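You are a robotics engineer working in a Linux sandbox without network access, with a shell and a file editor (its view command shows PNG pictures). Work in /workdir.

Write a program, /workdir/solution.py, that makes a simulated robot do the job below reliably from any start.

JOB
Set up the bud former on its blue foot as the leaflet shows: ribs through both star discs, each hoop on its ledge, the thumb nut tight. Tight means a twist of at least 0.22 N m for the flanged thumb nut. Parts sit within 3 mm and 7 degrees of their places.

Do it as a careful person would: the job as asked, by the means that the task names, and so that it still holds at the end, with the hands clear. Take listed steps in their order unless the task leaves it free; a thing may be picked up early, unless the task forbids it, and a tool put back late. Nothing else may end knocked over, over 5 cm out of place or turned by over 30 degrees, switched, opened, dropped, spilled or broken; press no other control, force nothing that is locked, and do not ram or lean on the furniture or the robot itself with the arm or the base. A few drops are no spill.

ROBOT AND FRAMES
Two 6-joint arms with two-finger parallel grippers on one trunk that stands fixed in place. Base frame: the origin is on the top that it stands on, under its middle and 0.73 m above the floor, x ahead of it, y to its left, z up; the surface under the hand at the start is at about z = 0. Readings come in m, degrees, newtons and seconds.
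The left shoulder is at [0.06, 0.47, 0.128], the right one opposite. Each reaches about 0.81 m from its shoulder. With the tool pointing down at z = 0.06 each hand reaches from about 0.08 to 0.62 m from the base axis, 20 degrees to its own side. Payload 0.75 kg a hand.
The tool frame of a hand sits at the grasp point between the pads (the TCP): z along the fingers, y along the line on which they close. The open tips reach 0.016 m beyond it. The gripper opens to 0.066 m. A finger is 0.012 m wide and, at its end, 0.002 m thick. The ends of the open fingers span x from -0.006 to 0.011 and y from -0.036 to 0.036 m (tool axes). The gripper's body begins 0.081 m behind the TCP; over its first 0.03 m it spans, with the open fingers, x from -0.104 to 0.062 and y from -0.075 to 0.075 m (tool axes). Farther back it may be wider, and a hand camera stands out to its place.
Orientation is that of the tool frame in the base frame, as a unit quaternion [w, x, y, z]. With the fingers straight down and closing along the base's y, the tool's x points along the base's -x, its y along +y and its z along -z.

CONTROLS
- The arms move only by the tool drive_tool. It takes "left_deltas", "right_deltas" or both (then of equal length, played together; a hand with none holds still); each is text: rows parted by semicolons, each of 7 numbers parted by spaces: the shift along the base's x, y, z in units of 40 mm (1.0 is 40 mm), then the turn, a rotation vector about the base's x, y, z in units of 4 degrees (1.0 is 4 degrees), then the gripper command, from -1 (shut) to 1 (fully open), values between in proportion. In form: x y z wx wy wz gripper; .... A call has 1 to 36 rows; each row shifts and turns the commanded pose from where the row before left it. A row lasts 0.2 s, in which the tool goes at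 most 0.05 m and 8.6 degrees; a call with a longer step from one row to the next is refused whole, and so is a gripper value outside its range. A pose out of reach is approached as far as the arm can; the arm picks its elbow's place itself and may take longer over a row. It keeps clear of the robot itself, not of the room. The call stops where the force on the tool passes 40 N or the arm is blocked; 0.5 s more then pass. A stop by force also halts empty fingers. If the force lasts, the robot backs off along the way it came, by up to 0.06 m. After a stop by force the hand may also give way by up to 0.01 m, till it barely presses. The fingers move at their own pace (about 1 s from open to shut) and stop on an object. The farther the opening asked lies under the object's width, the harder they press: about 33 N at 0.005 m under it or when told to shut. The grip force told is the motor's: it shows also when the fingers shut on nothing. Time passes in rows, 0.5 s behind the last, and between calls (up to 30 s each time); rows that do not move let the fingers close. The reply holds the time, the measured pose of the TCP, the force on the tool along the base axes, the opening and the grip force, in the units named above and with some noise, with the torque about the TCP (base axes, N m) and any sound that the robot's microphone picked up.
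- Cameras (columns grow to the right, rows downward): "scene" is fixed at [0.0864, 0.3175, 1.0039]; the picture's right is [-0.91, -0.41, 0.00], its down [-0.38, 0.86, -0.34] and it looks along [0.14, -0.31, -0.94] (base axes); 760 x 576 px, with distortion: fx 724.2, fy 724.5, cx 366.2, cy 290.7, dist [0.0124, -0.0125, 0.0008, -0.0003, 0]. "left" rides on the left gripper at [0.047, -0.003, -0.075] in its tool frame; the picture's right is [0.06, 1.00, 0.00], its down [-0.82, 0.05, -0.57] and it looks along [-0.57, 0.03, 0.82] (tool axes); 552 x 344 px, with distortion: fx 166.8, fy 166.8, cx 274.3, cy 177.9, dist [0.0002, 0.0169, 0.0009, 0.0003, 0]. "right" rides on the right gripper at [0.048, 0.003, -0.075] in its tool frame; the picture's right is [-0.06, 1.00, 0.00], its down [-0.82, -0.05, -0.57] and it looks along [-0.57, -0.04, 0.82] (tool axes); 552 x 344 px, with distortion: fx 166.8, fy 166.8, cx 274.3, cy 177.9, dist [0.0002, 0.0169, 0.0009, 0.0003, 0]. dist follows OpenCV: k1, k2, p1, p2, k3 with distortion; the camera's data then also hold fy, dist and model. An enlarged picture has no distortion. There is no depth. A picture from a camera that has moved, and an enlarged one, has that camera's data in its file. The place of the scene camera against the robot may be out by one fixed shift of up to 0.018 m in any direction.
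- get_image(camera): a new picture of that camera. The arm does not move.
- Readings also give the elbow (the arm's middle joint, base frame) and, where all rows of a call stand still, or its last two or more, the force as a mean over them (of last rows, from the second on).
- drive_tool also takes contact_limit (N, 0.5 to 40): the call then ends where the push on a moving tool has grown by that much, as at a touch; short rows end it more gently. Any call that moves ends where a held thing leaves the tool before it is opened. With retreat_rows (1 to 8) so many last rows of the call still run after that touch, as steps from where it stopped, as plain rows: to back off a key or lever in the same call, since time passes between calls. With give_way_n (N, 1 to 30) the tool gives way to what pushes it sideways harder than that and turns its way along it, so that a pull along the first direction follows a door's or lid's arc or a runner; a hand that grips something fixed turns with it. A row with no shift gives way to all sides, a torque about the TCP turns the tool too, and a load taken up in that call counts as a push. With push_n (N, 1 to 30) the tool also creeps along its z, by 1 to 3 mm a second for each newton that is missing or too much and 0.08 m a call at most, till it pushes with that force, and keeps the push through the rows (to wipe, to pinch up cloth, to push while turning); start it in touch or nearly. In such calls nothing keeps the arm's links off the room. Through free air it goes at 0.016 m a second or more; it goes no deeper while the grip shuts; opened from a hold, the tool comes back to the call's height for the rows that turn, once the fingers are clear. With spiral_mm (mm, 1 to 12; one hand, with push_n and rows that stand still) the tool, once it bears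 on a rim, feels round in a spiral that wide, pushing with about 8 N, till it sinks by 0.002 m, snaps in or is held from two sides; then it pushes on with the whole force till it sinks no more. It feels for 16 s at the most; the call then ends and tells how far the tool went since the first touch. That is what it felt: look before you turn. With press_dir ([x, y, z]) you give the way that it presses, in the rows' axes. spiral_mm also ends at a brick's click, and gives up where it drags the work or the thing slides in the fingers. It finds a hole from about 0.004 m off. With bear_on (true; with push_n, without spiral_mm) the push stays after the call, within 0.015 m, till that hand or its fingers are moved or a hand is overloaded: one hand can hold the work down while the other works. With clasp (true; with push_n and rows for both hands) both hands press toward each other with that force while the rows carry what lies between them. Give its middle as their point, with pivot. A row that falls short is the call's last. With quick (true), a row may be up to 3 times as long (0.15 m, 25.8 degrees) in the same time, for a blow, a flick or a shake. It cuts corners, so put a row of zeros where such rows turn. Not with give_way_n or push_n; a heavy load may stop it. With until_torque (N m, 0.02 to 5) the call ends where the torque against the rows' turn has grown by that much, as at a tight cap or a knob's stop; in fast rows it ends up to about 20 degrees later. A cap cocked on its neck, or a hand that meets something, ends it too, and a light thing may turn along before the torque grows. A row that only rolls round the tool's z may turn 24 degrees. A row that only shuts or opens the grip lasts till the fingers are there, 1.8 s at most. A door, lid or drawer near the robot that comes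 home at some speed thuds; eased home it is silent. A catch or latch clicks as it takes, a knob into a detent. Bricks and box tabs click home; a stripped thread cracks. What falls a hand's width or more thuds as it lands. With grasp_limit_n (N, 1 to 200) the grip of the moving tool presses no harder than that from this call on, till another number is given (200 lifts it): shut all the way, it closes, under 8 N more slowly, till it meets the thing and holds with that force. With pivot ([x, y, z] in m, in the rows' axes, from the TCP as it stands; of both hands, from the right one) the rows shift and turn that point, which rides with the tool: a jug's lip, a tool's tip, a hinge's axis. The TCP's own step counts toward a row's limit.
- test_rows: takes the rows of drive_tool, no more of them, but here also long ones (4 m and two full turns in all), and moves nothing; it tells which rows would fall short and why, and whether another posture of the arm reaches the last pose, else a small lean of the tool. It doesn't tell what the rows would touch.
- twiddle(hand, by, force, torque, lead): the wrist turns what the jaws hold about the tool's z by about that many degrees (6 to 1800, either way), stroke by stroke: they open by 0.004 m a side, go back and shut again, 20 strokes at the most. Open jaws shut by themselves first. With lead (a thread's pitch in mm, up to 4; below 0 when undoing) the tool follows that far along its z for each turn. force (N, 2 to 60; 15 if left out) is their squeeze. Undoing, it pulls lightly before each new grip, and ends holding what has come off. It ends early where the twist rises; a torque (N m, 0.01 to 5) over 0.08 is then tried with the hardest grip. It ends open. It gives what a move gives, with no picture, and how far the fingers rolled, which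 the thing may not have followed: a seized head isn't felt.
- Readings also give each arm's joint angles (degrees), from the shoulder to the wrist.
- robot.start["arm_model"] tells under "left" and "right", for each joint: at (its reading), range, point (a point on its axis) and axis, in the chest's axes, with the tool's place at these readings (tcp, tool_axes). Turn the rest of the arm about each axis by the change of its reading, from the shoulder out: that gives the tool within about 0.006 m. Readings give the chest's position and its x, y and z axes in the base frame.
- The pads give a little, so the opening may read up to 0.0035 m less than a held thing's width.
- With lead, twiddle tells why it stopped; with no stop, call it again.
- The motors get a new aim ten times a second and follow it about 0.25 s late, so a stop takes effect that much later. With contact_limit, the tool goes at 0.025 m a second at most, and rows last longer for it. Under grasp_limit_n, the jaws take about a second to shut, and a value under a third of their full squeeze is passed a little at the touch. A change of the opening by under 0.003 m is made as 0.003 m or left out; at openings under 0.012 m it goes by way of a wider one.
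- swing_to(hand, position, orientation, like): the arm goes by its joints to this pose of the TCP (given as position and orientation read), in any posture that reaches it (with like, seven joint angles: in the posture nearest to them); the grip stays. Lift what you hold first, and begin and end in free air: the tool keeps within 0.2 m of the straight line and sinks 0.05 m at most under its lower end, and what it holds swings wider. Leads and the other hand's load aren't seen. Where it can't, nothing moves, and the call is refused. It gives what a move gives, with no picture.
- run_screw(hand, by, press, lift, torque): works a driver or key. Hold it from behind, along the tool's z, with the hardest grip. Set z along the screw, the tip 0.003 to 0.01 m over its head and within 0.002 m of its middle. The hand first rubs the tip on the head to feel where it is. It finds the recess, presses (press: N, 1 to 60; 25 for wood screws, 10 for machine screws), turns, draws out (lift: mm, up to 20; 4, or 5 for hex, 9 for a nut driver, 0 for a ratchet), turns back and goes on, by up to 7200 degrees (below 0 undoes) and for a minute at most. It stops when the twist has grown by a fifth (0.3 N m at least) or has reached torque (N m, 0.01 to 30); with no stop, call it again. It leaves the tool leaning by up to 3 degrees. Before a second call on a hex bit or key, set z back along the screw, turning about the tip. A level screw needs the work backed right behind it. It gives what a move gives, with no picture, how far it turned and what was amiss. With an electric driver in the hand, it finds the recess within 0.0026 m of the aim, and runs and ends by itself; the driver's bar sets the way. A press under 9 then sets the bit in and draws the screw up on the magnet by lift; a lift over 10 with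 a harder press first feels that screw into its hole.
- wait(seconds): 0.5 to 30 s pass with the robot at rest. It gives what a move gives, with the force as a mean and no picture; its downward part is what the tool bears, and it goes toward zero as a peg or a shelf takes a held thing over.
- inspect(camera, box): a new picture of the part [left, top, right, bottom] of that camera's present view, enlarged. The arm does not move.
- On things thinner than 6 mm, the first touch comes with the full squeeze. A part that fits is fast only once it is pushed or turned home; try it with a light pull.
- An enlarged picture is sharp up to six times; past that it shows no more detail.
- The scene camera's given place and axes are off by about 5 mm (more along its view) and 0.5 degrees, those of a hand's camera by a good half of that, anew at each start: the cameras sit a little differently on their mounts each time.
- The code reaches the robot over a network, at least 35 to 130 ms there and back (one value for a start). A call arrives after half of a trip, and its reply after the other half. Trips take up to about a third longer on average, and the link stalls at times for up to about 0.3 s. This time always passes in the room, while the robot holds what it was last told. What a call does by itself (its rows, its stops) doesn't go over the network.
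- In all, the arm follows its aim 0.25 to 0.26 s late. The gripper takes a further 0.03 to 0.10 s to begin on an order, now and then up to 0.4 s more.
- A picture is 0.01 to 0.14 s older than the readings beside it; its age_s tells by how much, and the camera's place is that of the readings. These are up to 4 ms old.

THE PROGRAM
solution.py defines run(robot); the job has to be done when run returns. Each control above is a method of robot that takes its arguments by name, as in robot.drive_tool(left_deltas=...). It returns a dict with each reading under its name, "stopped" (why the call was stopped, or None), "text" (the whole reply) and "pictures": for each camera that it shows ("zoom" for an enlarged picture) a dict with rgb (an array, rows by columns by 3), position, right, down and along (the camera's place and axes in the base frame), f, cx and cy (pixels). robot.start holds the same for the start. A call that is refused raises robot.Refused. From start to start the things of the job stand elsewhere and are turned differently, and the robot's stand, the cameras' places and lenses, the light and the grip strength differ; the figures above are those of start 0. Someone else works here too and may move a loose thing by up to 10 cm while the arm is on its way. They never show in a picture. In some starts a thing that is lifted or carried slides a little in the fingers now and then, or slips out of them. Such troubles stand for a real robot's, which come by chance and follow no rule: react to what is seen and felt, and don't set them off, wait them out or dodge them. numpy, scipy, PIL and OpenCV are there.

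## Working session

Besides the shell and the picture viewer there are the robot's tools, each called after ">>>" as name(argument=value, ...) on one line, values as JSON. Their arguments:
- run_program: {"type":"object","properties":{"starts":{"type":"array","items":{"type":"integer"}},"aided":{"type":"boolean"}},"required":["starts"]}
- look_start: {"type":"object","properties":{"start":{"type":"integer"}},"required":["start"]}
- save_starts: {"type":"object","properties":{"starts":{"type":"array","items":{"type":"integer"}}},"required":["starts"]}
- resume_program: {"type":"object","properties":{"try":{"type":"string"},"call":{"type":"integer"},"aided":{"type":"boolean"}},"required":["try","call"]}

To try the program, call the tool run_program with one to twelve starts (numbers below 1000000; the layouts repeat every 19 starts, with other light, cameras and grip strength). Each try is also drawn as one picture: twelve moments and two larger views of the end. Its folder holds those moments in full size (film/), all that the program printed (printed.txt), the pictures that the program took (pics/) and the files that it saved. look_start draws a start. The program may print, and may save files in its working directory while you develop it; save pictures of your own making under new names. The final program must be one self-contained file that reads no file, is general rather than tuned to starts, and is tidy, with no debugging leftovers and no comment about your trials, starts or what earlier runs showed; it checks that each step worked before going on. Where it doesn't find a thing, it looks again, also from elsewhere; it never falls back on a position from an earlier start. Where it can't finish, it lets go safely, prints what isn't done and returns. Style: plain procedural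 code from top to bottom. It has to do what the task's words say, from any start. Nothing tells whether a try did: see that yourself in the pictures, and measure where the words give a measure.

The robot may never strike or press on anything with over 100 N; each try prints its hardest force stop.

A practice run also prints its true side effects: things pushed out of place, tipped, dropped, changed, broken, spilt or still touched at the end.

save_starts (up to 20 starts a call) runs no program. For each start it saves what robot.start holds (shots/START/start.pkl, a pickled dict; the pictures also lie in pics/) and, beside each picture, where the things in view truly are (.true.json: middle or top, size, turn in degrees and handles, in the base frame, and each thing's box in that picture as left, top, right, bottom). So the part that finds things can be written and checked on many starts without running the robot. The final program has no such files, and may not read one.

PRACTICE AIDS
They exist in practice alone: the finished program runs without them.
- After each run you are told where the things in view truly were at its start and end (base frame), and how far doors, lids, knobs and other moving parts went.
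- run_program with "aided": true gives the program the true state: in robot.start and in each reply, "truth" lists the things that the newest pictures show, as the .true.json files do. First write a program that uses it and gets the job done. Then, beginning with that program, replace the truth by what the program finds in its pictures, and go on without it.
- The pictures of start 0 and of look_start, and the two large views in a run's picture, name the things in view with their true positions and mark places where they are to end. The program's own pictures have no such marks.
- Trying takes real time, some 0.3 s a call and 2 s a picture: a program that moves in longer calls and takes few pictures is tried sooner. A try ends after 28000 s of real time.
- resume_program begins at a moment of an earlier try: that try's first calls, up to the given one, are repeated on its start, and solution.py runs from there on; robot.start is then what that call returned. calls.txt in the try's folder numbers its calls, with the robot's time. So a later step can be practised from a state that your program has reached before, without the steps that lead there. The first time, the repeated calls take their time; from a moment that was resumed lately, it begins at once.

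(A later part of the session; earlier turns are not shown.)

```bash
cd /workdir && cat src/i_act.py src/j_set.py
```

```text
# ---------------------------------------------------------------- taking and holding parts

PADS = pose((2.5, 0, 10))


def look_at(camera, name, poses, margin):
    return picture(camera, np.vstack([apply(T, KINDS[things[name]["kind"]]["hull"]["corners"]) for T in poses]), margin)


def sight(view, name, poses, doubt, spread):
    """Look for a part within doubt millimetres of one of the poses. Returns its pose and how well the view shows it."""
    reach = doubt * view["f"][0] / max(apply(inv(view["T"]), apply(poses[0], body_of(name)["middle"]))[2], 40)
    T, share, _ = match(view, [(body_of(name), SAME)], poses, min(reach, 90), spread, bodies([name]))
    keep("sight", view, name=name, T=T, share=share)
    return T, share


def assembly():
    """The foot and the parts on it, in the foot's frame."""
    return [(body_of("foot"), SAME)] + [(body_of(n), t["seat"]) for n, t in things.items() if t["seat"] is not None]


def foot_in(view):
    """Where a view shows the foot with the parts on it, if it does."""
    F = levelled(things["foot"]["T"])
    loose = bodies(["foot"] + [n for n, t in things.items() if t["seat"] is not None])
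    T, share, _ = match(view, assembly(), [F], 40, (3, 3, 2, 0.4, 0.4, 0.7), loose)
    log("foot", share, gap(things["foot"]["T"], T))
    keep("foot", view, name="foot", T=T, share=share)
    return T if share > 0.4 else None


def sight_foot(hand, points):
    """Take the foot's place as this hand's camera sees it from here, so that the arm's own errors cancel."""
    view = picture(hand, apply(things["foot"]["T"], points), 10)
    F = foot_in(view)
    if F is None:
        raise Trouble("the foot is not where it was")
    things["foot"]["T"] = F
    return view


def side_views(name, T):
    """The observing hand's view of a part at the former, if it has one, set right by where it shows the foot."""
    if state["observer"] is None:
        return []
    view = look_at(state["observer"], name, [T], 15)
    F = foot_in(view)
    return [] if F is None else [dict(view, T=on_foot(inv(F)) @ view["T"])]


def sight_in_all(views, name, poses, doubt, spread):
    """Look for a part in the last of the views, and fit it to them all."""
    T, share = sight(views[-1], name, poses, doubt, spread)
    if len(views) > 1:
        T, share, _ = fit(views, [(body_of(name), SAME)], T, spread, bodies([name]), (5, 3, 2))
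    return T, share


def holding(hand):
    return max(arms[hand]["width"] - 5, 1) < opening_now(hand) < arms[hand]["width"] + 3


def check_hold(hand):
    """Measure how the part sits in the fingers. It may have slid, or swung about the pads."""
    arm, name, before, pads = arms[hand], arms[hand]["load"], part_pose(hand), tool_pose(hand) @ PADS
    if not holding(hand):
        raise Trouble(f"the {name} has slipped in the fingers")
    if name in HOOPS:
        return
    axes = np.kron(np.eye(2), pads[:3, :3])
    axes[:3, 3:] = np.radians(np.cross(pads[:3, :3].T, before[:3, 3] - pads[:3, 3])).T
    spread = axes @ np.diag(np.square([1, 0.7, 1, 1.2, 2, 1.2])) @ axes.T
    best, best_share = before, 0
    for swing, doubt, enough in ((0, 2, 0.8), (6, 2, 0.62), (39, 12, 0)):
        poses = [pads @ pose(turn=a * Y) @ inv(pads) @ before for a in range(-swing, swing + 1, 3)]
        if swing != 6:
            views = [look_at(hand, name, poses, doubt + 8)] + side_views(name, before)
        T, share = sight_in_all(views, name, poses, doubt, spread)
        log("hold", swing, share, gap(SAME, inv(pads) @ T @ inv(before) @ pads), opening_now(hand))
        if share > best_share + 0.06:
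            best, best_share = T, share
        if best_share > enough:
            break
    if best_share < 0.4:
        raise Trouble(f"the camera does not make out the {name} in the fingers")
    arm["hold"] = inv(tool_pose(hand)) @ best


def take(hand, name, turn, G, width):
    """Close the fingers on a part, guided by the hand's camera."""
    arm, T = arms[hand], things[name]["T"] @ turn
    arm["width"] = width
    set_jaws(hand, jaws_for(width))
    travel(hand, joints_to(arm, backed(arm, T @ G, 50)))
    for back, doubt, within in ((18, 10, 3), (0, 3, (0.9, 1, 1.8) if "disc" in name else (1.3, 1.8, 1.8))):
        view = look_at(hand, name, [T], doubt + 6)
        seen, share = sight(view, name, [T], doubt, (doubt, doubt, doubt / 2, 0.7, 0.7, 2))
        log("see", name, share, gap(T, seen))
        if share < 0.55:
            let_go(hand)
            lose(name)
            raise Trouble(f"the {name} is not where it was")
        T = things[name]["T"] = seen
        land(hand, backed(arm, T @ G, back), within, backed(arm, T @ G, back + 9), PADS[:3, 3])
    set_jaws(hand, 0)
    log("shut", opening_now(hand), state["readings"][hand + "_finger_force"], gap(tool_pose(hand), T @ G))
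    things[name]["touched"] = True
    if not holding(hand):
        let_go(hand)
        lose(name)
        raise Trouble(f"the fingers missed the {name}")
    hold = inv(tool_pose(hand)) @ squared([view], things[name]["kind"], T)
    hold[1, 3] += inv(G)[1, 3] - hold[1, 3]
    arm.update(load=name, hold=hold)


def let_go(hand):
    """Ease off, open the fingers and draw them back."""
    arm = arms[hand]
    if arm["load"]:
        things[arm["load"]]["T"], arm["load"] = part_pose(hand), None
    follow(hand, [joints_now(hand)] * 2, False)
    set_jaws(hand, jaws_for(arm["width"]))
    glide(hand, backed(arm, tool_pose(hand), 45), 4, False)


def carry(hand, poses, pace):
    """Bring the held part straight through the poses."""
    stops = [tool_pose(hand)] + [T @ inv(arms[hand]["hold"]) for T in poses]
    follow(hand, [joints_now(hand)] + [q for A, B in zip(stops, stops[1:]) for q in line(hand, A, B, pace)[1:]], False)


def lift_clear(hand):
    """Lift the held part out of whatever it stands in, the former included."""
    name, T = arms[hand]["load"], part_pose(hand)
    x, y, z = apply(inv(things["foot"]["T"]), T[:3, 3])
    if name in RIBS and np.hypot(x, y) < 40 and z < 70:
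        up = pose(max(PLATE_TOP + 20 - z, 0) * Z) @ T
        carry(hand, [up, up @ pose((42 - np.hypot(x, y), 0, 0))], 3)
    elif name not in RIBS + HOOPS and np.hypot(x, y) < 15 and z < ROD_TOP + 14:
        carry(hand, [pose((ROD_TOP + 14 - z) * Z) @ T], 4)
    elif z < ROD_TOP:
        carry(hand, [P for P in way_out(things[name]["kind"], T) if P[2, 3] < ROD_TOP + 50], 4)


def pick(names, whim):
    """Pick up the first of the parts that a hand can take."""
    plan = next(filter(None, (plan_pick(name, whim) for name in names)), None)
    if plan is None:
        raise Trouble(f"no hand can take the {names[0]}")
    hand = plan[0]
    park(other(hand))
    take(*plan)
    lift_clear(hand)
    check_hold(hand)
    return hand


def hand_over(giver):
    """Pass the held part to the other hand in the air."""
    arm, name, taker = arms[giver], arms[giver]["load"], other(giver)
    cost, plan = plan_handover(giver, name, inv(arm["hold"]), arm["width"], placings(taker, name))
    if plan is None:
        raise Trouble(f"the hands cannot pass the {name}")
    log("HANDOVER", name, giver, cost, plan[0][:3, 3])
    park(taker)
    travel(giver, joints_to(arm, plan[0] @ inv(arm["hold"])))
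    check_hold(giver)
    things[name]["T"] = part_pose(giver)
    take(taker, name, *plan[1:])
    let_go(giver)
    check_hold(taker)
    park(giver)
    return taker


def put_down(hand):
    """Lower the held part, as it hangs, to a free place on the table and let it go."""
    arm, name, T = arms[hand], arms[hand]["load"], part_pose(hand)
    kind, cloud, options = things[name]["kind"], obstacles(hand), []
    hull, G = KINDS[kind]["hull"], inv(arm["hold"])
    low = min(apply(P, body["corners"])[:, 2].min() for body, P in [(hull, T), *hand_solids(tool_pose(hand), FULL_OPENING)])
    for place, turn in product(table_grid(40), range(0, 360, 45)):
        P = pose(place + 2 * Z) @ spin(turn) @ pose((-T[0, 3], -T[1, 3], -low)) @ T
        if clearance([(hull, pose(30 * Z) @ P)], cloud + 30 * Z) > 25:
            lane = reach_lane(hand, P @ G, arm["width"]) + [(way_out(kind, P)[-1] @ G, arm["width"])]
            options.append((norm(P[:3, 3] - T[:3, 3]) / 100, lane, P))
    P = best_lane(hand, options, cloud)[1]
    if P is None:
        raise Trouble(f"there is no free place for the {name}")
    travel(hand, joints_to(arm, way_out(kind, P)[-1] @ G))
    carry(hand, way_out(kind, P)[-2::-1] + [P], 3)
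    let_go(hand)
    lose(name)


# ---------------------------------------------------------------- setting parts

TAB = np.array([33.0, 0, 0])
NUT_PITCH = 1.25


def post_observer(hand, seat):
    """A hand's camera sees its rib only edge on, so bring the other hand to where it sees most of it from the side."""
    eye, S, name = other(hand), on_foot(seat), arms[hand]["load"]
    arm, target, best = arms[eye], apply(S, (30, 0, 50)), (0, None)
    work = [b for T in way_in("rib", seat, 0) for b in solids(arms[hand], joints_to(arms[hand], T @ inv(arms[hand]["hold"])), 16)]
    cloud = np.vstack([obstacles(eye, (), False)] + [apply(T, body["skin"]) for body, T in work])
    for turn, tilt in product(range(-90, 91, 15), (50, 65, 80)):
        q = joints_to(arm, gazing(arm, target, 300, turn, tilt))
        if strain(arm, q) < 3 and room(eye, q, cloud) > 30:
            view = dict(state["lenses"][eye], T=eye_pose(arm, q, arm["cal"]))
            points, _ = seen_edges(view, [(body_of(name), S @ pose((0, 0, 14)))], bodies([name]) + work[8:12])
            best = min(best, (-(points[:, 2] < 90).sum() * (0.3 + abs(unit(target - view["T"][:3, 3]) @ S[:3, 1])), q), key=cheapness)
    log("observer", best[0])
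    if best[1] is not None:
        travel(eye, best[1])
        state["observer"] = eye


def land_part(hand, T, within, back, point=(0, 0, 0)):
    grasp_pose = inv(arms[hand]["hold"])
    land(hand, T @ grasp_pose, within, T @ pose(back) @ grasp_pose, apply(arms[hand]["hold"], point))


def sway_about(hand, T, sway):
    """Circle the held part twice about the pose T, by shifts and turns in its own axes."""
    arm, t = arms[hand], np.linspace(0, 4 * np.pi, 21)
    swing = np.stack([np.cos(t), np.sin(t), 0 * t, np.sin(t / 2), 0 * t, np.sin(t / 2)], 1) * sway
    swing *= np.clip(4 - np.abs(2 * t / np.pi - 4), 0, 1)[:, None]
    tools = [T @ pose(s[:3], s[3:]) @ inv(arm["hold"]) for s in swing]
    follow(hand, [joints_now(hand)] + [joints_to(arm, eased(arm, P, 1.5)) for P in tools], False)


def feed(hand, goal, sway):
    """Push the held part down to the goal. Where it catches, sway it ever wider under a light push."""
    size, last, caught = 0.4, np.inf, np.inf
    for _ in range(40):
        left = part_pose(hand)[2, 3] - goal[2, 3]
        log("feed", left, gap(part_pose(hand), goal), np.array(state["readings"][hand + "_contact_force"]))
        if left < 2:
            return
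        if last - left > 1.5:
            carry(hand, [pose(max(left - 8, -3) * Z) @ goal], 3)
        elif size < 4.5 or caught - left > 4:
            size, caught = 1.2 if caught - left > 4 else size + 0.8, left
            log("sway", size)
            sway_about(hand, pose((left - 8) * Z) @ goal, size * sway)
        else:
            break
        last = left
    raise Trouble(f"the {arms[hand]['load']} does not go on")


def at_height(seat, z):
    return on_foot(pose((z - seat[2, 3]) * Z) @ seat)


def thread_on(hand, seat, drop):
    """Put the held part over the rod's tip and on down to just above its seat. The nut stays on the tip."""
    name = arms[hand]["load"]
    lowest = seat[2, 3] + max(drop, 0 if name == "nut" else 12)
    entry = max(SQUARE_TOP - 10, lowest)
    sight_foot(hand, rod(20, 90, ROD_TOP))
    land_part(hand, at_height(seat, ROD_TOP + 4), 1.5, 9 * Z)
    feed(hand, at_height(seat, entry), np.array([1, 1, 0, 0, 0, 1.2 if "disc" in name else 0]))
    for z in np.linspace(entry, lowest, int((entry - lowest + 10) / 20) + 1)[1:]:
        carry(hand, [at_height(seat, z)], 3)
        log("down", gap(part_pose(hand), at_height(seat, z)))
        if part_pose(hand)[2, 3] - z > 11:
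            break
    check_hold(hand)


def lay_hoop(hand, seat, drop):
    """Lower the held hoop over the ribs, its far side first."""
    name = arms[hand]["load"]
    sight_foot(hand, rod(50, 90, ROD_TOP))
    carry(hand, way_in(name, seat, drop)[1:4], 4)
    sight_foot(hand, rod(60, 70, ROD_TOP))
    land_part(hand, way_in(name, seat, drop)[3], 1.2, (0, -6, 7), KINDS[name]["radius"] * Y)
    carry(hand, way_in(name, seat, drop)[4:], 3)
    log("laid", gap(part_pose(hand), way_in(name, seat, drop)[-1]), opening_now(hand), np.array(state["readings"][hand + "_contact_force"]))
    keep("laid", picture("scene", [things["foot"]["T"][:3, 3] + 80 * Z], 130))


def rib_offset(hand, seat, point):
    return apply(inv(on_foot(seat)) @ part_pose(hand), point) - point


def enter_slot(hand, seat, disc, view):
    """Lead the rib's inner edge into a disc's slot: one corner first, swept across the slot's mouth."""
    radius, D = KINDS[disc]["body"]["corners"][:, 0].max(), things[disc]["T"]
    T, share = sight(view, disc, [D @ spin(a) for a in range(-4, 5)], 1, (0.3, 0.3, 0.3, 0.2, 0.2, 1))
    middle = np.radians(gap(D, T)[5]) * radius if share > 0.6 and len(pending("rib")) == 8 else 0
    edge = np.array([20, 0, SEAT_HEIGHTS[disc] - PLATE_TOP - 16])
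    mouth, yaw = radius - 20 - 0.07 * (edge[2] - 20), 10 if disc == "wide disc" else 5
    lanes = [(0, [(rib_pose(seat, mouth, 0, 20, 4, way * yaw) @ inv(arms[hand]["hold"]), 6)], way) for way in (1, -1)]
    way = best_lane(hand, lanes, obstacles(hand))[1] or 1
    for side in middle + np.array([0, 1.5, -1.5, 3, -3]):
        sweep = [rib_pose(seat, mouth + out, side + way * across, 20, 4, way * yaw) for out, across in ((4, -2), (-1.5, -2), (-4.5, 3))]
        land_part(hand, sweep[0], (2, 1, 3), 9 * X, edge)
        carry(hand, sweep[1:] + [rib_pose(seat, mouth - 7, side, 20, 4)], 1)
        check_hold(hand)
        log("entered", disc, side, way, radius - 20 - rib_offset(hand, seat, edge)[0])
        if rib_offset(hand, seat, edge)[0] < radius - 23:
            return
        carry(hand, [rib_pose(seat, mouth + 8, side, 20, 4)], 3)
    raise Trouble(f"the rib does not go into the {disc}")


def enter_socket(hand, seat):
    """Set the rib's tab down, each time where the socket is likeliest to be after the misses so far, till it sinks in."""
    grid = np.mgrid[-4:4.1:0.2, -3:3.1:0.2].reshape(2, -1).T
    odds, drift = np.exp(-0.5 * ((grid / (1.3, 0.9)) ** 2).sum(1)), np.zeros(2)
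    for hop in range(12):
        out, side = max(grid, key=lambda g: odds @ np.exp(-norm(grid - g) ** 2)) - drift
        carry(hand, [rib_pose(seat, out, side, 16), rib_pose(seat, out, side, 3)], 2)
        if hop % 2 and rib_offset(hand, seat, TAB)[2] > 8:
            sway_about(hand, rib_pose(seat, out, side, 4), np.array([1.5, 1.5, 0, 0, 0, 0]))
        check_hold(hand)
        at = rib_offset(hand, seat, TAB)
        log("hop", hop, out, side, at)
        if norm(at[:2]) > 8:
            break
        if at[2] < 8:
            carry(hand, [rib_pose(seat, *at[:2], -1)], 2)
            return
        drift += (at[:2] - (out, side) - drift) / 2
        odds *= 1 - 0.8 * np.exp(-0.5 * (norm(grid - at[:2]) / 0.5) ** 2)
        carry(hand, [rib_pose(seat, *at[:2], 19)], 3)
    raise Trouble("the rib does not go into its socket")


def slot_in(hand, seat):
    """Slide the held rib sideways into both discs' slots, and then down into its socket."""
    sight_foot(hand, rod(50, 14, 120))
    check_hold(hand)
    view = picture(hand, apply(on_foot(seat), block(0, 45, -25, 25, 36, 104)), 5)
    for disc in ("wide disc", "narrow disc"):
        enter_slot(hand, seat, disc, view)
    carry(hand, [rib_pose(seat, 1, 0)], 2)
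    check_hold(hand)
    enter_socket(hand, seat)


def stuck_poses(name, seat):
    """Poses in which a part may hang on the former short of its seat, in the foot's frame."""
    if name in HOOPS:
        return [pose(z * Z) @ seat @ spin(a) @ pose(turn=tilt * X)
                for z, a, tilt in product((0, 15, 30), range(0, 360, 20), range(8, 60, 8))]
    return [pose(z * Z) @ seat for z in np.arange(0, 25 if name in RIBS else ROD_TOP + 1 - seat[2, 3], 4)]


def confirm(hand, name, seat):
    """See whether a part that was let go has come to rest on its seat, or has stuck on the way."""
    for poses, doubt in (([seat], 4), ([seat, *stuck_poses(name, seat)], 10 if name in HOOPS else 4)):
        frame = rod(60, 50, ROD_TOP) if name in RIBS + HOOPS else rod(15, seat[2, 3] - 10, poses[-1][2, 3] + 40)
        views = [sight_foot(hand, frame)] + side_views(name, on_foot(seat))
        T, share = sight_in_all(views, name, [on_foot(P) for P in poses], doubt, (2, 2, 3, 2, 2, 3))
        off = gap(on_foot(seat), T)
        log("SET", name, share, off)
        if share > 0.55 and norm(off[:3]) < 3.5 and norm(off[3:5]) < 3.5:
            things[name]["seat"] = seat
            return
    things[name]["T"] = T
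    if share < 0.55:
        lose(name)
    raise Trouble(f"the {name} is not in its place")


def set_part(hand, seat, drop):
    arm, name = arms[hand], arms[hand]["load"]
    log("PLACE", name, hand, "drop", drop, azimuth(on_foot(seat)[:3, 0]))
    park(other(hand))
    travel(hand, joints_to(arm, eased(arm, way_in(things[name]["kind"], seat, 0)[0] @ inv(arm["hold"]), 4)))
    try:
        if name in RIBS:
            post_observer(hand, seat)
            slot_in(hand, seat)
        else:
            check_hold(hand)
            (lay_hoop if name in HOOPS else thread_on)(hand, seat, drop)
    except Trouble as trouble:
        log("TROUBLE", trouble)
        if holding(hand):
            raise
    let_go(hand)
    confirm(hand, name, seat)
    state["observer"] = None


def over_nut(hand, height, twist, back=0):
    """The tool's pose in which the wrist's twist alone turns the nut: upright, or as nearly so as the arm reaches."""
    arm, knob = arms[hand], apply(things["foot"]["T"], (height + 13) * Z)
    for lean in np.arange(0, 8, 0.5):
        T = pose(knob) @ spin(azimuth(knob - arm["shoulder"])) @ pose(turn=(0, 180 - lean - back / 2, 0)) @ pose((0, 0, -10 - back))
        if joints_to(arm, T)[2] > 18:
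            break
    return T @ spin(twist)


def twist_now(hand):
    """The torque with which the thing in the fingers resists being screwed on."""
    return -np.array(state["readings"][hand + "_torque"]) @ tool_pose(hand)[:3, 2]


def screw_on(hand, height):
    """Turn the nut by three quarters of a turn, or till it bears and then a little more. Returns the twist reached."""
    arm, roll = arms[hand], np.eye(6)[5]
    ends = [joints_to(arm, over_nut(hand, height - NUT_PITCH * (twist + 135) / 360, twist)) for twist in (-135, 135)]
    try:
        drive(hand, [q + lag(q, roll) for q in np.linspace(*ends, 36 if height > RIB_TOP + 3 else 108)], until_torque=0.25)
        return 0
    except Trouble as trouble:
        log("STOP", trouble, height, twist_now(hand))
        if not holding(hand):
            raise
    q, twists = joints_now(hand), [0, 0]
    for more in range(1, 10):
        drive(hand, [q + lag(q, roll) + more * roll] * 3)
        twists.append(twist_now(hand))
        if min(twists[-2:]) > 0.33:
            break
    log("twists", np.array(twists))
    return sorted(twists)[-2]


def tighten():
    """Screw the nut down stroke by stroke, till it lies on the ribs and holds a twist well over the one asked for."""
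    nut, hand = things["nut"], nearest_hand(things["foot"]["T"][:3, 3])
    arm, height, twist = arms[hand], nut["seat"][2, 3], 0
    arm["width"] = 29
    park(other(hand))
    set_jaws(hand, jaws_for(29))
    travel(hand, joints_to(arm, over_nut(hand, height, -135, 28)))
    for _ in range(24):
        poses = [at_height(nut["seat"], z) @ spin(a) for z in np.arange(RIB_TOP, ROD_TOP, 3) for a in (0, 10, 20)]
        seat, nut["seat"] = nut["seat"], None
        T, share = sight(sight_foot(hand, rod(45, 110, 185)), "nut", poses, 3, (1, 1, 2, 1, 1, 5))
        log("NUT", share, gap(things["foot"]["T"], T))
        if share < 0.45:
            lose("nut")
            raise Trouble("the nut is not on the rod")
        height = np.clip(apply(inv(things["foot"]["T"]), T[:3, 3])[2], RIB_TOP, SEAT_HEIGHTS["nut"])
        nut["seat"] = pose((height - seat[2, 3]) * Z) @ seat
        if twist > 0.28 and height < RIB_TOP + 2:
            return
        land(hand, over_nut(hand, height, -135), (2, 2.5, 2.5), over_nut(hand, height, -135, 12), PADS[:3, 3])
        set_jaws(hand, 0)
        if not holding(hand):
            raise Trouble("the fingers missed the nut")
        twist = screw_on(hand, height)
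        follow(hand, [joints_now(hand)] * 2, False)
        set_jaws(hand, jaws_for(29))
        follow(hand, list(np.linspace(joints_now(hand), joints_to(arm, over_nut(hand, height, -135)), 36)), False)
        glide(hand, over_nut(hand, height, -135, 20), 4, False)
    raise Trouble("the nut does not come tight")
```

```bash
cd /workdir && cat src/k_run.py src/z_debug.py exp.py build.sh lg.sh sv.py mv.py dev.py dry.py
```

```text
# ---------------------------------------------------------------- the job

STEPS = ["short sleeve", "wide disc", "long sleeve", "narrow disc"] + 8 * ["rib"] + HOOPS + ["nut"]


def install(kind, mishaps):
    """Set one part of a kind, going on from however things are. A hand that cannot set its part passes it on."""
    hand = next((h for h in arms if arms[h]["load"]), None)
    if hand and mishaps % 3 == 0:
        put_down(hand)
    if not any(arm["load"] for arm in arms.values()):
        if mishaps or missing(pending(kind)) == pending(kind):
            find_again(pending(kind))
        names = sorted((name for name in pending(kind) if not missing([name])), key=lambda name: -things[name]["T"][0, 3])
        if not names:
            raise Trouble(f"the {kind} is nowhere to be seen")
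        hand = pick(np.roll(names, -(mishaps // 3)).tolist(), min(mishaps, 3))
    for _ in range(4):
        arm = arms[hand]
        placing = best_place(hand, arm["load"], inv(arm["hold"]), arm["width"], obstacles(hand, (), False))[1]
        if placing:
            return set_part(hand, *placing)
        hand = hand_over(hand)
    raise Trouble(f"no hand can set the {kind}")


def draw_back():
    """Bring both hands into free air, each with its part if it still holds one."""
    state["observer"] = None
    for hand in sorted(arms, key=lambda h: arms[h]["load"] is not None):
        name = arms[hand]["load"]
        if name and holding(hand):
            lift_clear(hand)
        elif name or room(hand, joints_now(hand), obstacles(hand)) < 15:
            let_go(hand)
            if name:
                lose(name)


def do_step(kind, left, mishaps):
    """Do one step of the leaflet, with so many parts of its kind left. After a mishap the hands draw back first."""
    if mishaps:
        draw_back()
        find_foot(min(arms, key=lambda h: (arms[h]["load"] is not None, h != nearest_hand(things["foot"]["T"][:3, 3]))))
    if len(pending(kind)) == left:
        install(kind, mishaps)
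    if kind == "nut":
        tighten()


def stand_down(mishaps):
    """Put down whatever is still held and bring both hands clear."""
    draw_back()
    for hand in sorted(arms, reverse=mishaps % 2):
        if arms[hand]["load"]:
            put_down(hand)
        park(hand)


def persist(action, *details):
    """Go on trying an action, which is told the number of mishaps so far. Returns whether it worked in the end."""
    for mishaps in range(9):
        try:
            action(*details, mishaps)
            return True
        except (Trouble, state["robot"].Refused) as trouble:
            print(f"Mishap: {trouble}")
    return False


def run(robot):
    start_up(robot)
    steps = list(STEPS)
    if persist(survey):
        while steps and persist(do_step, steps[0], len(pending(steps[0]))):
            steps.pop(0)
            checkpoint(steps[:1])
    if not persist(stand_down):
        steps.append("bringing the hands clear")
    print("Not done: " + ", ".join(steps) if steps else "The bud former is set up and its nut is tight.")


import pickle, time, traceback
np.set_printoptions(precision=2, suppress=True, linewidth=200)
LOG = open("log.txt", "w")
KEPT = [0]
SEEN = set()
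T0 = time.time()


def log(*a):
    print("%6.1f %4d" % (state["readings"]["clock"], time.time() - T0), *[round(float(x), 2) if isinstance(x, (float, np.floating)) else x for x in a], file=LOG, flush=True)


def keep(tag, view, **k):
    KEPT[0] += 1
    log("pic", KEPT[0], tag, *[v for n, v in k.items() if isinstance(v, float)], k.get("name", ""))
    d = {n: v for n, v in view.items() if isinstance(n, str) and n not in ("slopes", "fingers", "rgb", "maps")}
    d["png"] = cv2.imencode(".png", view["rgb"])[1]
    d.update(tag=tag, info=k, things={n: dict(t) for n, t in things.items()}, fixtures={n: f[1] for n, f in fixtures.items()},
             arms={h: dict(a) for h, a in arms.items()}, readings={n: v for n, v in state["readings"].items() if n not in ("pictures", "text", "truth")})
    with open("views.pkl", "ab") as f:
        pickle.dump(d, f)


class Counting:
    def __init__(self, robot, calls=0):
        self._r, self.calls = robot, calls

    def __getattr__(self, name):
        f = getattr(self._r, name)
        if name in ("start", "Refused"):
            return f

        def call(**k):
            self.calls += 1
            r = f(**k)
            if name == "drive_tool":
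                t = r["text"].split("\n")[0]
                import re
                key = re.sub(r"[-0-9.]+", "#", t)[:60]
                if key not in SEEN:
                    SEEN.add(key); log("TEXT", r["text"][:400].replace("\n", " | "))
            return r
        return call


def checkpoint(tag):
    import zlib
    log("CHECKPOINT", tag, state["robot"].calls)
    lenses = {c: {k: (np.zeros_like(v) if k == "rgb" else v) for k, v in l.items() if isinstance(k, str) and k not in ("slopes", "maps")} for c, l in state["lenses"].items()}
    st = {k: v for k, v in state.items() if k not in ("robot", "lenses", "readings")}
    st.update(lenses=lenses, readings={n: v for n, v in state["readings"].items() if n not in ("pictures", "text", "truth")})
    open("state_%d.pkl" % state["robot"].calls, "wb").write(zlib.compress(pickle.dumps(dict(state=st, arms=arms, things=things, fixtures=fixtures, calls=state["robot"].calls))))


_start_up, _survey, _run = start_up, survey, run


def start_up(robot):
    if "RESUME" not in globals():
        return _start_up(Counting(robot))
    import base64, zlib
    ds = [pickle.loads(zlib.decompress(base64.b64decode(r))) for r in RESUME]
    d = min(ds, key=lambda d: abs(d["state"]["readings"]["clock"] - robot.start["clock"]) + 1000 * sum(norm(np.array(d["state"]["readings"][h + "_position"]) - robot.start[h + "_position"]) for h in ("left", "right")))
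    state.update(d["state"], robot=Counting(robot, d["calls"])); arms.update(d["arms"]); things.update(d["things"]); fixtures.update(d["fixtures"])
    state.setdefault("observer", None)
    for arm in arms.values():
        arm.setdefault("doubt", AIM_DOUBT); arm.setdefault("width", 66)
    for t in things.values():
        t.setdefault("last", []); t.setdefault("touched", t["seat"] is not None)
        if t["seat"] is not None and t["kind"] != "nut":
            STEPS.remove(t["kind"])


def survey(mishaps):
    if "RESUME" not in globals():
        _survey(mishaps)
        log("MISSING", missing(things))
        checkpoint("survey")


def print(*a, _p=print, **k):
    if "file" not in k:
        log("PRINT", *a)
    _p(*a, **k)


def run(robot):
    try:
        _run(robot)
    except Exception:
        log(traceback.format_exc()); print(traceback.format_exc()[-250:])
    log("END")


_play, _follow = play, follow


def play(hand, steps, **options):
    arm = arms[hand]
    arm.setdefault("true", read_pose(hand))
    for s in steps:
        arm["true"] = nudged(arm["true"], s)
    try:
        _play(hand, steps, **options)
    except Trouble:
        arm["true"] = read_pose(hand)
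        raise


def follow(hand, path, free=True):
    arm, before = arms[hand], joints_now(hand)
    _follow(hand, path, free)
    if free and np.abs(joints_now(hand) - path[-1]).max() > 2.5:
        log("BIG MISS", joints_now(hand) - path[-1], state["readings"]["text"][:300].replace("\n", " | "))
    with open("moves.pkl", "ab") as f:
        pickle.dump(dict(hand=hand, path=np.array(path), before=before, after=joints_now(hand), true=joints_for(arm, arm["true"]), free=free, load=arm["load"],
                         clock=state["readings"]["clock"], force=state["readings"][hand + "_contact_force"], torque=state["readings"][hand + "_torque"]), f)


_log, TROUBLES = log, [0]


def log(*a):
    _log(*a)
    if a[0] == "PRINT" and "Mishap" in a[1]:
        TROUBLES[0] += 1
        keep("mishap", picture("scene", [things["foot"]["T"][:3, 3] + 80 * Z], 250))
    if a[0] == "PLACE" and "hoop" in a[1]:
        keep("lifted", picture("scene", [things[a[1]]["T"][:3, 3]], 160))
    if a[0] in ("PLAN", "HANDOVER", "TROUBLE", "refoot") and (TROUBLES[0] > 6 or state["readings"]["clock"] > 2300):
        raise RuntimeError("limit")
#!/bin/bash
# build.sh [exp.py] [state files...]
cd /workdir; cat src/[a-y]_*.py src/z_debug.py ${1:-exp.py} > solution.py; shift
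if [ -n "$1" ]; then echo "RESUME = [" >> solution.py; for f in "$@"; do echo "'$(base64 -w0 $f)'," >> solution.py; done; echo "]" >> solution.py; fi
python3 -m py_compile solution.py
#!/bin/bash
# lg.sh run start [from [to]] : compact log
grep -v -E " pic |^  |Traceback|CHECKPOINT| cal | cand " runs/$(printf %03d $1)_start$2/log.txt | awk -v a=${3:-0} -v b=${4:-99999} '$1>=a && $1<=b {$1=int($1); $2=""; print}' | sed -E 's/(\.[0-9])[0-9]([] ])/\1\2/g; s/(\.[0-9])[0-9]([] ])/\1\2/g; s/\[ /[/g; s/ \]/]/g; s/ +/ /g' | cut -c1-170
from dev import *
# sv.py run start cols scale idx...   (overlay of known things; idx with 'n' suffix: none)
n,s,cols,sc=int(sys.argv[1]),sys.argv[2],int(sys.argv[3]),float(sys.argv[4]); V=views(n,s); ims=[]
for a in sys.argv[5:]:
    d=V[int(a.rstrip('n'))]; v=restore(d)
    if 'name' in d['info'] and 'T' in d['info']:
        nm=d['info']['name']; bs=[(body_of(nm),d['info']['T'])]; oth=bodies([nm])
    else: bs=bodies(); oth=[]
    ims.append(overlay(v,[] if a.endswith('n') else bs,oth+v['fingers'],sc=sc*552/v['rgb'].shape[1],text=a+' '+d['tag']))
show(ims,cols)
from dev import *
def moves(n,s):
    out=[]
    with open(rundir(n,s)+'/moves.pkl','rb') as f:
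        while True:
            try: out.append(pickle.load(f))
            except Exception: return out
if __name__=='__main__':
    np.set_printoptions(precision=1)
    n,s,a,b=int(sys.argv[1]),sys.argv[2],float(sys.argv[3]),float(sys.argv[4])
    QUIET[0]=True; start_up(Mock(int(s)%19))
    for m in moves(n,s):
        if a<=m['clock']<=b:
            arm=arms[m['hand']]; g=m['path'][-1]
            print(int(m['clock']),m['hand'][0],'F' if m['free'] else '-',len(m['path']),'goal',g,'miss',m['after']-g,'mm',gap(links(arm,g)[1],links(arm,m['after'])[1])[:3],'F',np.array(m['force']))
import pickle,glob,sys,time,os,json
for f in sorted(glob.glob('/workdir/src/[a-y]_*.py')): exec(compile(open(f).read(),f,'exec'))
np.set_printoptions(precision=2,suppress=True,linewidth=200)
QUIET=[False]
def log(*a):
    if not QUIET[0]: print(*[round(float(x), 2) if isinstance(x, (float, np.floating)) else x for x in a])
def keep(*a,**k): pass
def rundir(n,s='*'): return glob.glob('/workdir/runs/%03d_*start%s'%(n,s))[0]
def views(n,s='*'):
    out=[None]
    with open(rundir(n,s)+'/views.pkl','rb') as f:
        while True:
            try: out.append(pickle.load(f))
            except Exception: return out
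def restore(d):
    """set globals as they were when the view was kept; return the view"""
    things.clear(); things.update({n:dict(t) for n,t in d['things'].items()}); arms.update({h:dict(a) for h,a in d['arms'].items()}); state['readings']=d['readings']
    for n,T in d['fixtures'].items():
        if n in fixtures: fixtures[n]=(fixtures[n][0],T)
        elif n=='leaflet': fixtures[n]=(LEAFLET,T)
    v=make_view(dict(rgb=cv2.imdecode(d['png'],1),right=X,down=Y,along=Z,position=(0,0,0),f=1,cx=0,cy=0))
    v.update({k:d[k] for k in ('T','f','centre','dist','q') if k in d})
    cam=min(arms,key=lambda h:norm(tool_pose(h)[:3,3]-v['T'][:3,3])) if 'q' in d else 'scene'; v['camera']=cam
    v['fingers']=[b for hand in arms for b in solids(arms[hand], joints_now(hand), opening_now(hand))[:2 if hand == cam else 4]]
    return v
def overlay(view,bs,others=(),sc=1.0,col=(0,255,0),im=None,text=''):
    if im is None: im=cv2.resize(view['rgb'],None,fx=sc,fy=sc,interpolation=cv2.INTER_CUBIC if sc>1 else cv2.INTER_AREA)
    if len(bs):
        p,a=seen_edges(view,bs,others,1500)
        for u,v in (project(view,p)+0.5)*sc-0.5: cv2.circle(im,(int(u*16),int(v*16)),9,col,-1,cv2.LINE_AA,4)
    if text: cv2.putText(im,text,(4,14),0,0.5,(0,0,0),3,cv2.LINE_AA); cv2.putText(im,text,(4,14),0,0.5,(255,255,0),1,cv2.LINE_AA)
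    return im
def show(ims,cols=2,name='a'):
    h=max(i.shape[0] for i in ims);w=max(i.shape[1] for i in ims)
    g=np.zeros((h*((len(ims)+cols-1)//cols),w*cols,3),np.uint8)
    for k,i in enumerate(ims): g[(k//cols)*h:(k//cols)*h+i.shape[0],(k%cols)*w:(k%cols)*w+i.shape[1]]=i
    cv2.imwrite(f'/workdir/v/{name}.png',g[...,::-1])
def back(view,uv,z):
    d=view['T'][:3,:3]@np.r_[(np.array(uv)-view['centre'])/view['f'],1]; e=view['T'][:3,3]
    return e+d*(z-e[2])/d[2]
class Mock:
    """kinematic stand-in: rows move the pose exactly"""
    def __init__(s,n):
        s.start=pickle.load(open(f'/workdir/shots/{n}/start.pkl','rb')); s.r={k:v for k,v in s.start.items() if k!='pictures'}; s.rows=0
    def drive_tool(s,**k):
        for h in('left','right'):
            for row in k.get(h+'_deltas','').split(';') if h+'_deltas' in k else ():
                v=np.array(row.split(),float); assert norm(v[:3])*40<=50 and norm(v[3:6])*4<=8.6,row
                w,x,y,z=s.r[h+'_orientation']; q=(Rotation.from_rotvec(v[3:6]*4,degrees=True)*Rotation.from_quat([x,y,z,w])).as_quat()
                s.r[h+'_orientation']=[q[3],*q[:3]]; s.r[h+'_position']=np.array(s.r[h+'_position'])+v[:3]*0.04; s.r[h+'_grip_width']=(v[6]+1)*0.033; s.r['clock']+=0.2
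        s.r['clock']+=0.6
        return dict(s.r)

NAMES={'short sleeve':'short sleeve','long sleeve':'long sleeve','wide star disc':'wide disc','narrow star disc':'narrow disc','large former hoop':'large hoop','middle former hoop':'middle hoop','small former hoop':'small hoop','flanged thumb nut':'nut'}
def truth(s):
    """true poses of layout s"""
    out={}; ribs={}
    for f in glob.glob(f'/workdir/shots/{s%19}/pics/*.true.json'):
        for t in json.load(open(f))['things']:
            c=np.array(t['centre'])*1000
            if t['name']=='plywood rib': ribs[round(c[0])]=(c,t['yaw']); continue
            n=NAMES[t['name']]; H=KINDS[n]['body']['middle'][2]
            out[n]=pose(c,(0,0,t['yaw']))@(pose(turn=(0,90,0)) if 'sleeve' in n and c[2]<13 else SAME)@pose((0,0,-H))
            if 'sleeve' in n and c[2]<13: out[n]=pose(c,(0,0,-8))@spin(90+0)@pose(turn=(0,90,0))@pose((0,0,-H)) 
    c,yaw=ribs[min(ribs)]; out['rack']=R=pose(c,(0,0,yaw))@pose((-46,0,-70))
    for k in range(8): out[f'rib {k+1}']=R@pose((0,36*k,0))
    return out
def load_state(n,s,k):
    """restore the k-th checkpoint"""
    import zlib
    fs=sorted(glob.glob(rundir(n,s)+'/state_*.pkl'),key=lambda f:int(f.split('_')[-1][:-4]))
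    d=pickle.loads(zlib.decompress(open(fs[k],'rb').read()))
    for a,b in ((state,'state'),(arms,'arms'),(things,'things'),(fixtures,'fixtures')): a.clear(); a.update(d[b])
    return fs[k]
# dry.py statefile : run solution.py's run() on a kinematic mock from a checkpoint, pictures faked
import sys,os,base64,pickle,zlib,numpy as np
st=os.path.abspath(sys.argv[1]); os.makedirs('/tmp/dry',exist_ok=True); src=open('/workdir/solution.py').read(); os.chdir('/tmp/dry')
for f in os.listdir('.'): os.remove(f)
g={}; exec(compile(src,'solution.py','exec'),g); g['RESUME']=[base64.b64encode(open(st,'rb').read())]
from scipy.spatial.transform import Rotation
class M:
    Refused=RuntimeError
    def __init__(s): s.r=dict(pickle.loads(zlib.decompress(open(st,'rb').read()))['state']['readings']); s.r['stopped']=None; s.r['text']=''; s.start=dict(s.r)
    def drive_tool(s,**k):
        for h in('left','right'):
            for row in k[h+'_deltas'].split(';') if h+'_deltas' in k else ():
                v=np.array(row.split(),float); assert np.linalg.norm(v[:3])*40<=50 and np.linalg.norm(v[3:6])*4<=8.6,row
                s.r[h+'_grip_width']=max((v[6]+1)*0.033,g.get('WIDTH',0)/1000); s.r['clock']+=0.2
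            if h+'_deltas' in k:
                a=g['arms'][h]; q=g['joints_for'](a,a['aim']); q=q-g['lag'](q-g['lag'](q,0),0); T=g['links'](a,q)[1]; q=Rotation.from_matrix(T[:3,:3]).as_quat(); s.r[h+'_orientation']=[q[3],*q[:3]]; s.r[h+'_position']=T[:3,3]/1000
        s.r['clock']+=0.6
        return dict(s.r)
    def twiddle(s,**k): return dict(s.r,text='it stopped as the twist rose')
    def wait(s,**k): return dict(s.r)
    def inspect(s,camera,box):
        T=g['read_pose'](camera)@g['arms'][camera]['mount'] if camera!='scene' else g['state']['lenses']['scene']['T']
        return dict(pictures=dict(zoom=dict(rgb=np.zeros((34,55,3),np.uint8),position=T[:3,3]/1000,right=T[:3,0],down=T[:3,1],along=T[:3,2],f=17,cx=27,cy=17)))
g['match']=lambda view,parts,poses,*a,**k:(poses[0 if sys._getframe(2).f_code.co_name in('tighten',) or sys._getframe(3).f_code.co_name=='confirm' else len(poses)//2],0.9,np.eye(6))
g['fit']=lambda view,parts,T,*a,**k:(T,0.9,np.eye(6))
jf=g['jaws_for']
def jaws_for(w): g['WIDTH']=w; return jf(w)
g['jaws_for']=jaws_for
g['squared']=lambda v,k,T:T
so=g['screw_on']; NN=[0]
def screw_on(h,z):
    so(h,z); NN[0]+=1; return 0.35*(NN[0]>2)
g['screw_on']=screw_on
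g['run'](M())
print(os.popen("grep -E 'PLAN|PLACE|HANDOVER|TROUBLE|PRINT|Trouble|Error|line |END' /tmp/dry/log.txt | cut -c1-150").read())
```

```bash
cd /workdir && ./lg.sh 28 130 330 520 | head -70; python3 sv.py 28 130 2 1 42 43 44 45
```

```text
346 see wide disc 0.2 [1.9 5.4 1.4 0.0 -0. -0.6]
351 PRINT Mishap: the wide disc is not where it was
359 refoot 0.5 [-0.0 0.4 -0.8 0.0 0.0 -0.0]
503 PRINT Mishap: the wide disc is nowhere to be seen
511 refoot 0.5 [0.1 -0.4 -0.6 0.0 0.0 0.1]
```

View /workdir/v/a.png

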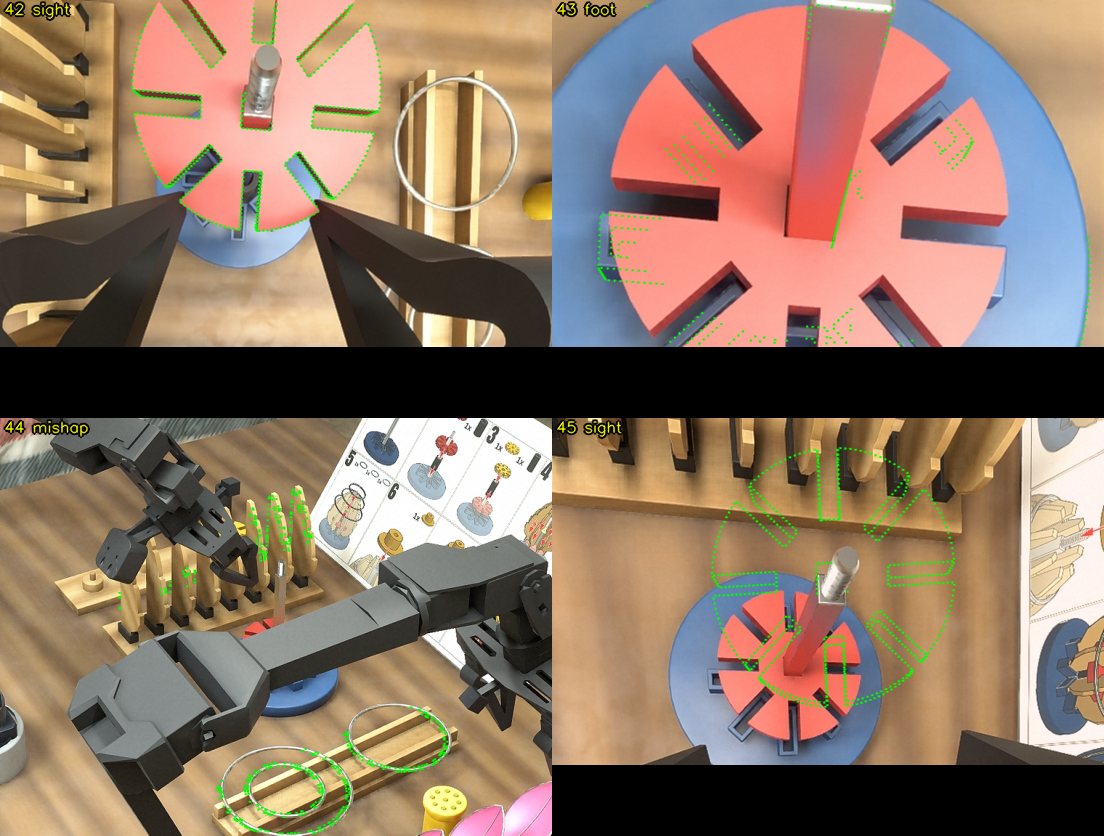

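```bash
cd /workdir && ./lg.sh 28 130 255 335; echo; ./lg.sh 28 132 255 345 | grep -E "PLAN|PLACE|down|hold|feed|foot|PRINT|sway|SET"; echo; ./lg.sh 28 124 255 460 | grep -E "PLAN|PLACE|down|hold|feed|foot|PRINT|sway|SET|see"
```

```text
260 foot 0.8 [2.0 0.0 -0.3 0.3 -0.0 0.0]
260 SET short sleeve 0.9 [-0.0 -0.7 -0.7 -0.0 0.2 0.3]
260 PLAN wide disc 2.2 ('left', np.float64(54.39370088025665), 30, array([-0. , -43.39, 13.1]))
272 see wide disc 0.9 [0.9 0.0 0.2 -0.2 0.1 -0.0]
276 land [-0.1 -0.3 -0.2] [-0.0 0.0 -0.2]
276 see wide disc 0.9 [-0.3 -0.1 0.0 -0.0 0. 0.0]
279 land [0.7 -0.7 -0.4] [-0.0 0. -0.0]
280 shut 52.5 32.5 [0.2 0.3 -0.8 -0.1 0.1 -0.0]
280 square wide disc [0.9 0.3]
283 hold 0 0.9 [0.3 0.0 0.2 -0.4 0.0 0.6] 52.5
283 PLACE wide disc left drop 0 -90.49
294 hold 0 0.9 [1.2 0.8 0.8 0.1 -0.1 0.0] 52.5
294 foot 0.8 [0.6 -0.0 0.4 0.2 0.2 0.0]
297 land [0.8 -1.1 -2.0] [-0.1 -0.1 -0.1]
301 land [-0.2 0.2 0.9] [0.1 -0.1 -0.0]
301 feed 31.3 [-0.3 0.5 -31.3 -0.1 0.1 0.0] [-1.4 1.8 -3.]
302 feed 21.5 [0.1 0.8 -21.5 -0.2 -0.0 0.0] [0.3 0.3 -2.9]
304 feed 14.1 [-1.2 -0.5 -14.1 -0.0 0.0 -0.3] [4.8 -12.8 3.3]
306 feed 8.3 [1.3 0.6 -8.3 0.3 0.1 0.0] [-2.1 4.3 -2.9]
308 feed -0.0 [-0.1 -0.3 0.0 0.0 0.1 -0.2] [4.8 -13.2 2.9]
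310 down [-0.7 -0.2 -9.7 0.7 0.9 -0.4]
314 down [-2.2 0.6 -26.5 1.8 1.5 0.0]
314 hold 0 0.3 [0.4 0.1 -0.2 -0.6 2.0 0.7] 52.8
314 hold 6 0.4 [-0.2 0.0 -2.3 -0.4 8.3 -0.5] 52.8
314 hold 39 0.9 [-0.4 -0.1 -1.8 -0.0 13.9 0.0] 52.8
320 foot 0.3 [0.3 -0.5 -1.3 -0.4 -0.0 0.3]
320 PRINT Mishap: the foot is not where it was
326 refoot 0.6 [0.8 0.2 -0.2 0.0 0.0 -0.1]
326 PLAN wide disc 1.3 ('right', np.float64(54.39370088025665), 30, array([-0. , -43.39, 13.1]))

263 hold 0 0.9 [0.7 -0.3 -0.5 0.1 0.1 0.1] 52.8
263 PLACE wide disc left drop 8 -90.25
271 hold 0 0.9 [0.3 0.7 -0.2 0.0 0.2 -0.1] 52.8
271 foot 0.8 [1.8 1.3 -0.8 -0.1 0.1 -0.0]
281 feed 33.8 [-1.0 -0.6 -33.8 -0.0 0.1 -0.3] [4.3 -6.4 2.4]
283 feed 24.9 [0.0 -0.6 -24.9 -0.1 -0.0 -0.1] [1.1 -0.1 -2.3]
285 feed 15.3 [0.5 -0.9 -15.3 -0.2 0.0 -0.0] [-2.4 1.7 -4.3]
287 feed 6.5 [-0.0 0.0 -6.5 -0.0 -0.1 -0.1] [2.1 -5. 1.8]
289 feed 1.0 [0.2 0.3 -1.0 0.0 0.0 -0.0] [1.7 -3.3 3.1]
291 down [-0.9 1.7 -15.5 1.3 0.8 -0.1]
291 hold 0 0.2 [-0.1 0.0 -0.5 0.5 -0.4 0.8] 52.8
291 hold 6 0.2 [0.9 0.0 -0. 0.7 -2.3 0.6] 52.8
291 hold 39 0.9 [1.0 0.0 0.7 0.2 -23.4 0.3] 52.8
298 foot 0.2 [0.3 -0.3 0.1 -0. -0.0 0.1]
298 PRINT Mishap: the foot is not where it was
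304 refoot 0.6 [0.3 -0.3 -0.2 0.0 0.0 -0.0]
304 PLAN wide disc 1.4 ('right', np.float64(54.39370088025665), 30, array([-0. , -39.06, 15.6]))
323 PRINT Mishap: the wide disc is not where it was
328 refoot 0.5 [0.1 0.4 -0.8 0.0 0.0 0.2]

256 feed 5.3 [-0.8 0.4 -5.3 -0.0 0.1 0.0] [0.5 -0.4 0.7]
257 feed -0.3 [0.2 0.5 0.3 -0.0 0.1 -0.0] [0.3 -1.9 -2.]
260 down [0.3 0.4 -0.2 -0.2 -0.1 0.0]
262 down [0.6 0.1 -1.1 -0.0 -0.1 0.1]
265 down [0.4 0.0 -1.0 0. -0.0 -0.0]
268 down [0.2 0. 0.4 -0.2 -0.0 -0.1]
270 down [0.5 0.2 -0.9 0.0 -0.2 -0.1]
273 down [0.2 -0.0 -1.1 -0.1 0.0 0.1]
273 hold 0 0.8 [0.6 -0.0 -0.3 -0.3 2.4 0.0] 22.7
279 foot 0.8 [-0.3 -0.7 0.5 -0.2 -0.1 0.0]
279 SET short sleeve 0.9 [0.4 0.3 -0.7 -0.0 0.2 -0.0]
279 PLAN wide disc 0.9 ('left', np.float64(54.39370088025665), 30, array([-0. , -43.39, 13.1]))
291 see wide disc 0.9 [1.0 0.5 0.1 -0.1 0.2 -0.]
295 see wide disc 0.9 [-0.2 0. -0.0 -0.0 0.0 0.0]
302 hold 0 0.9 [-0.0 -0.1 0.4 -0.4 0.0 0.7] 52.5
302 PLACE wide disc left drop 0 -89.83
312 hold 0 0.9 [-1.9 0.3 -1.0 0.0 -0.1 -0.0] 52.5
312 foot 0.8 [-0.4 -0.0 -1.6 0.0 -0.2 -0.0]
315 feed 31.6 [0.3 -0.7 -31.6 -0.0 -0.1 0.1] [-3.1 7.3 -5.7]
317 feed 24.4 [0.0 0.3 -24.4 0.1 -0.0 -0.] [-1.8 7.1 -5.5]
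318 feed 17.2 [-0.5 0.5 -17.2 0.0 -0.0 -0.2] [2.7 -7. 1.5]
320 feed 10.4 [-0.2 0.9 -10.4 0.3 -0.0 -0.1] [0.1 1.4 -2.4]
322 feed 4.7 [-0.3 0.7 -4.7 0.1 -0.1 -0.3] [0.4 -2.6 2.]
324 feed -1.6 [-0.5 0.6 1.6 0.0 0.2 0.1] [-1.4 4.7 -3.9]
326 down [-1.1 1.1 -17.0 1.3 1.1 -0.4]
326 hold 0 0.3 [0.2 0.4 -0.9 -0.7 3.0 0.3] 52.5
326 hold 6 0.9 [-1.0 -0.3 -0.3 -0.1 17.5 0.3] 52.5
332 foot 0.3 [-0.5 -0.2 0.9 -0.0 0.3 -0.3]
332 PRINT Mishap: the foot is not where it was
340 refoot 0.5 [0.9 -0.1 -1.2 0.0 -0.0 0.6]
340 PLAN wide disc 0.9 ('left', np.float64(54.39370088025665), 30, array([-0. , -43.39, 13.1]))
349 see wide disc 0.3 [-7.9 1.8 -2.6 0.0 -0.0 -0.1]
355 PRINT Mishap: the wide disc is not where it was
362 refoot 0.5 [0.0 -0.2 -1. 0.0 -0.0 -0.0]
```

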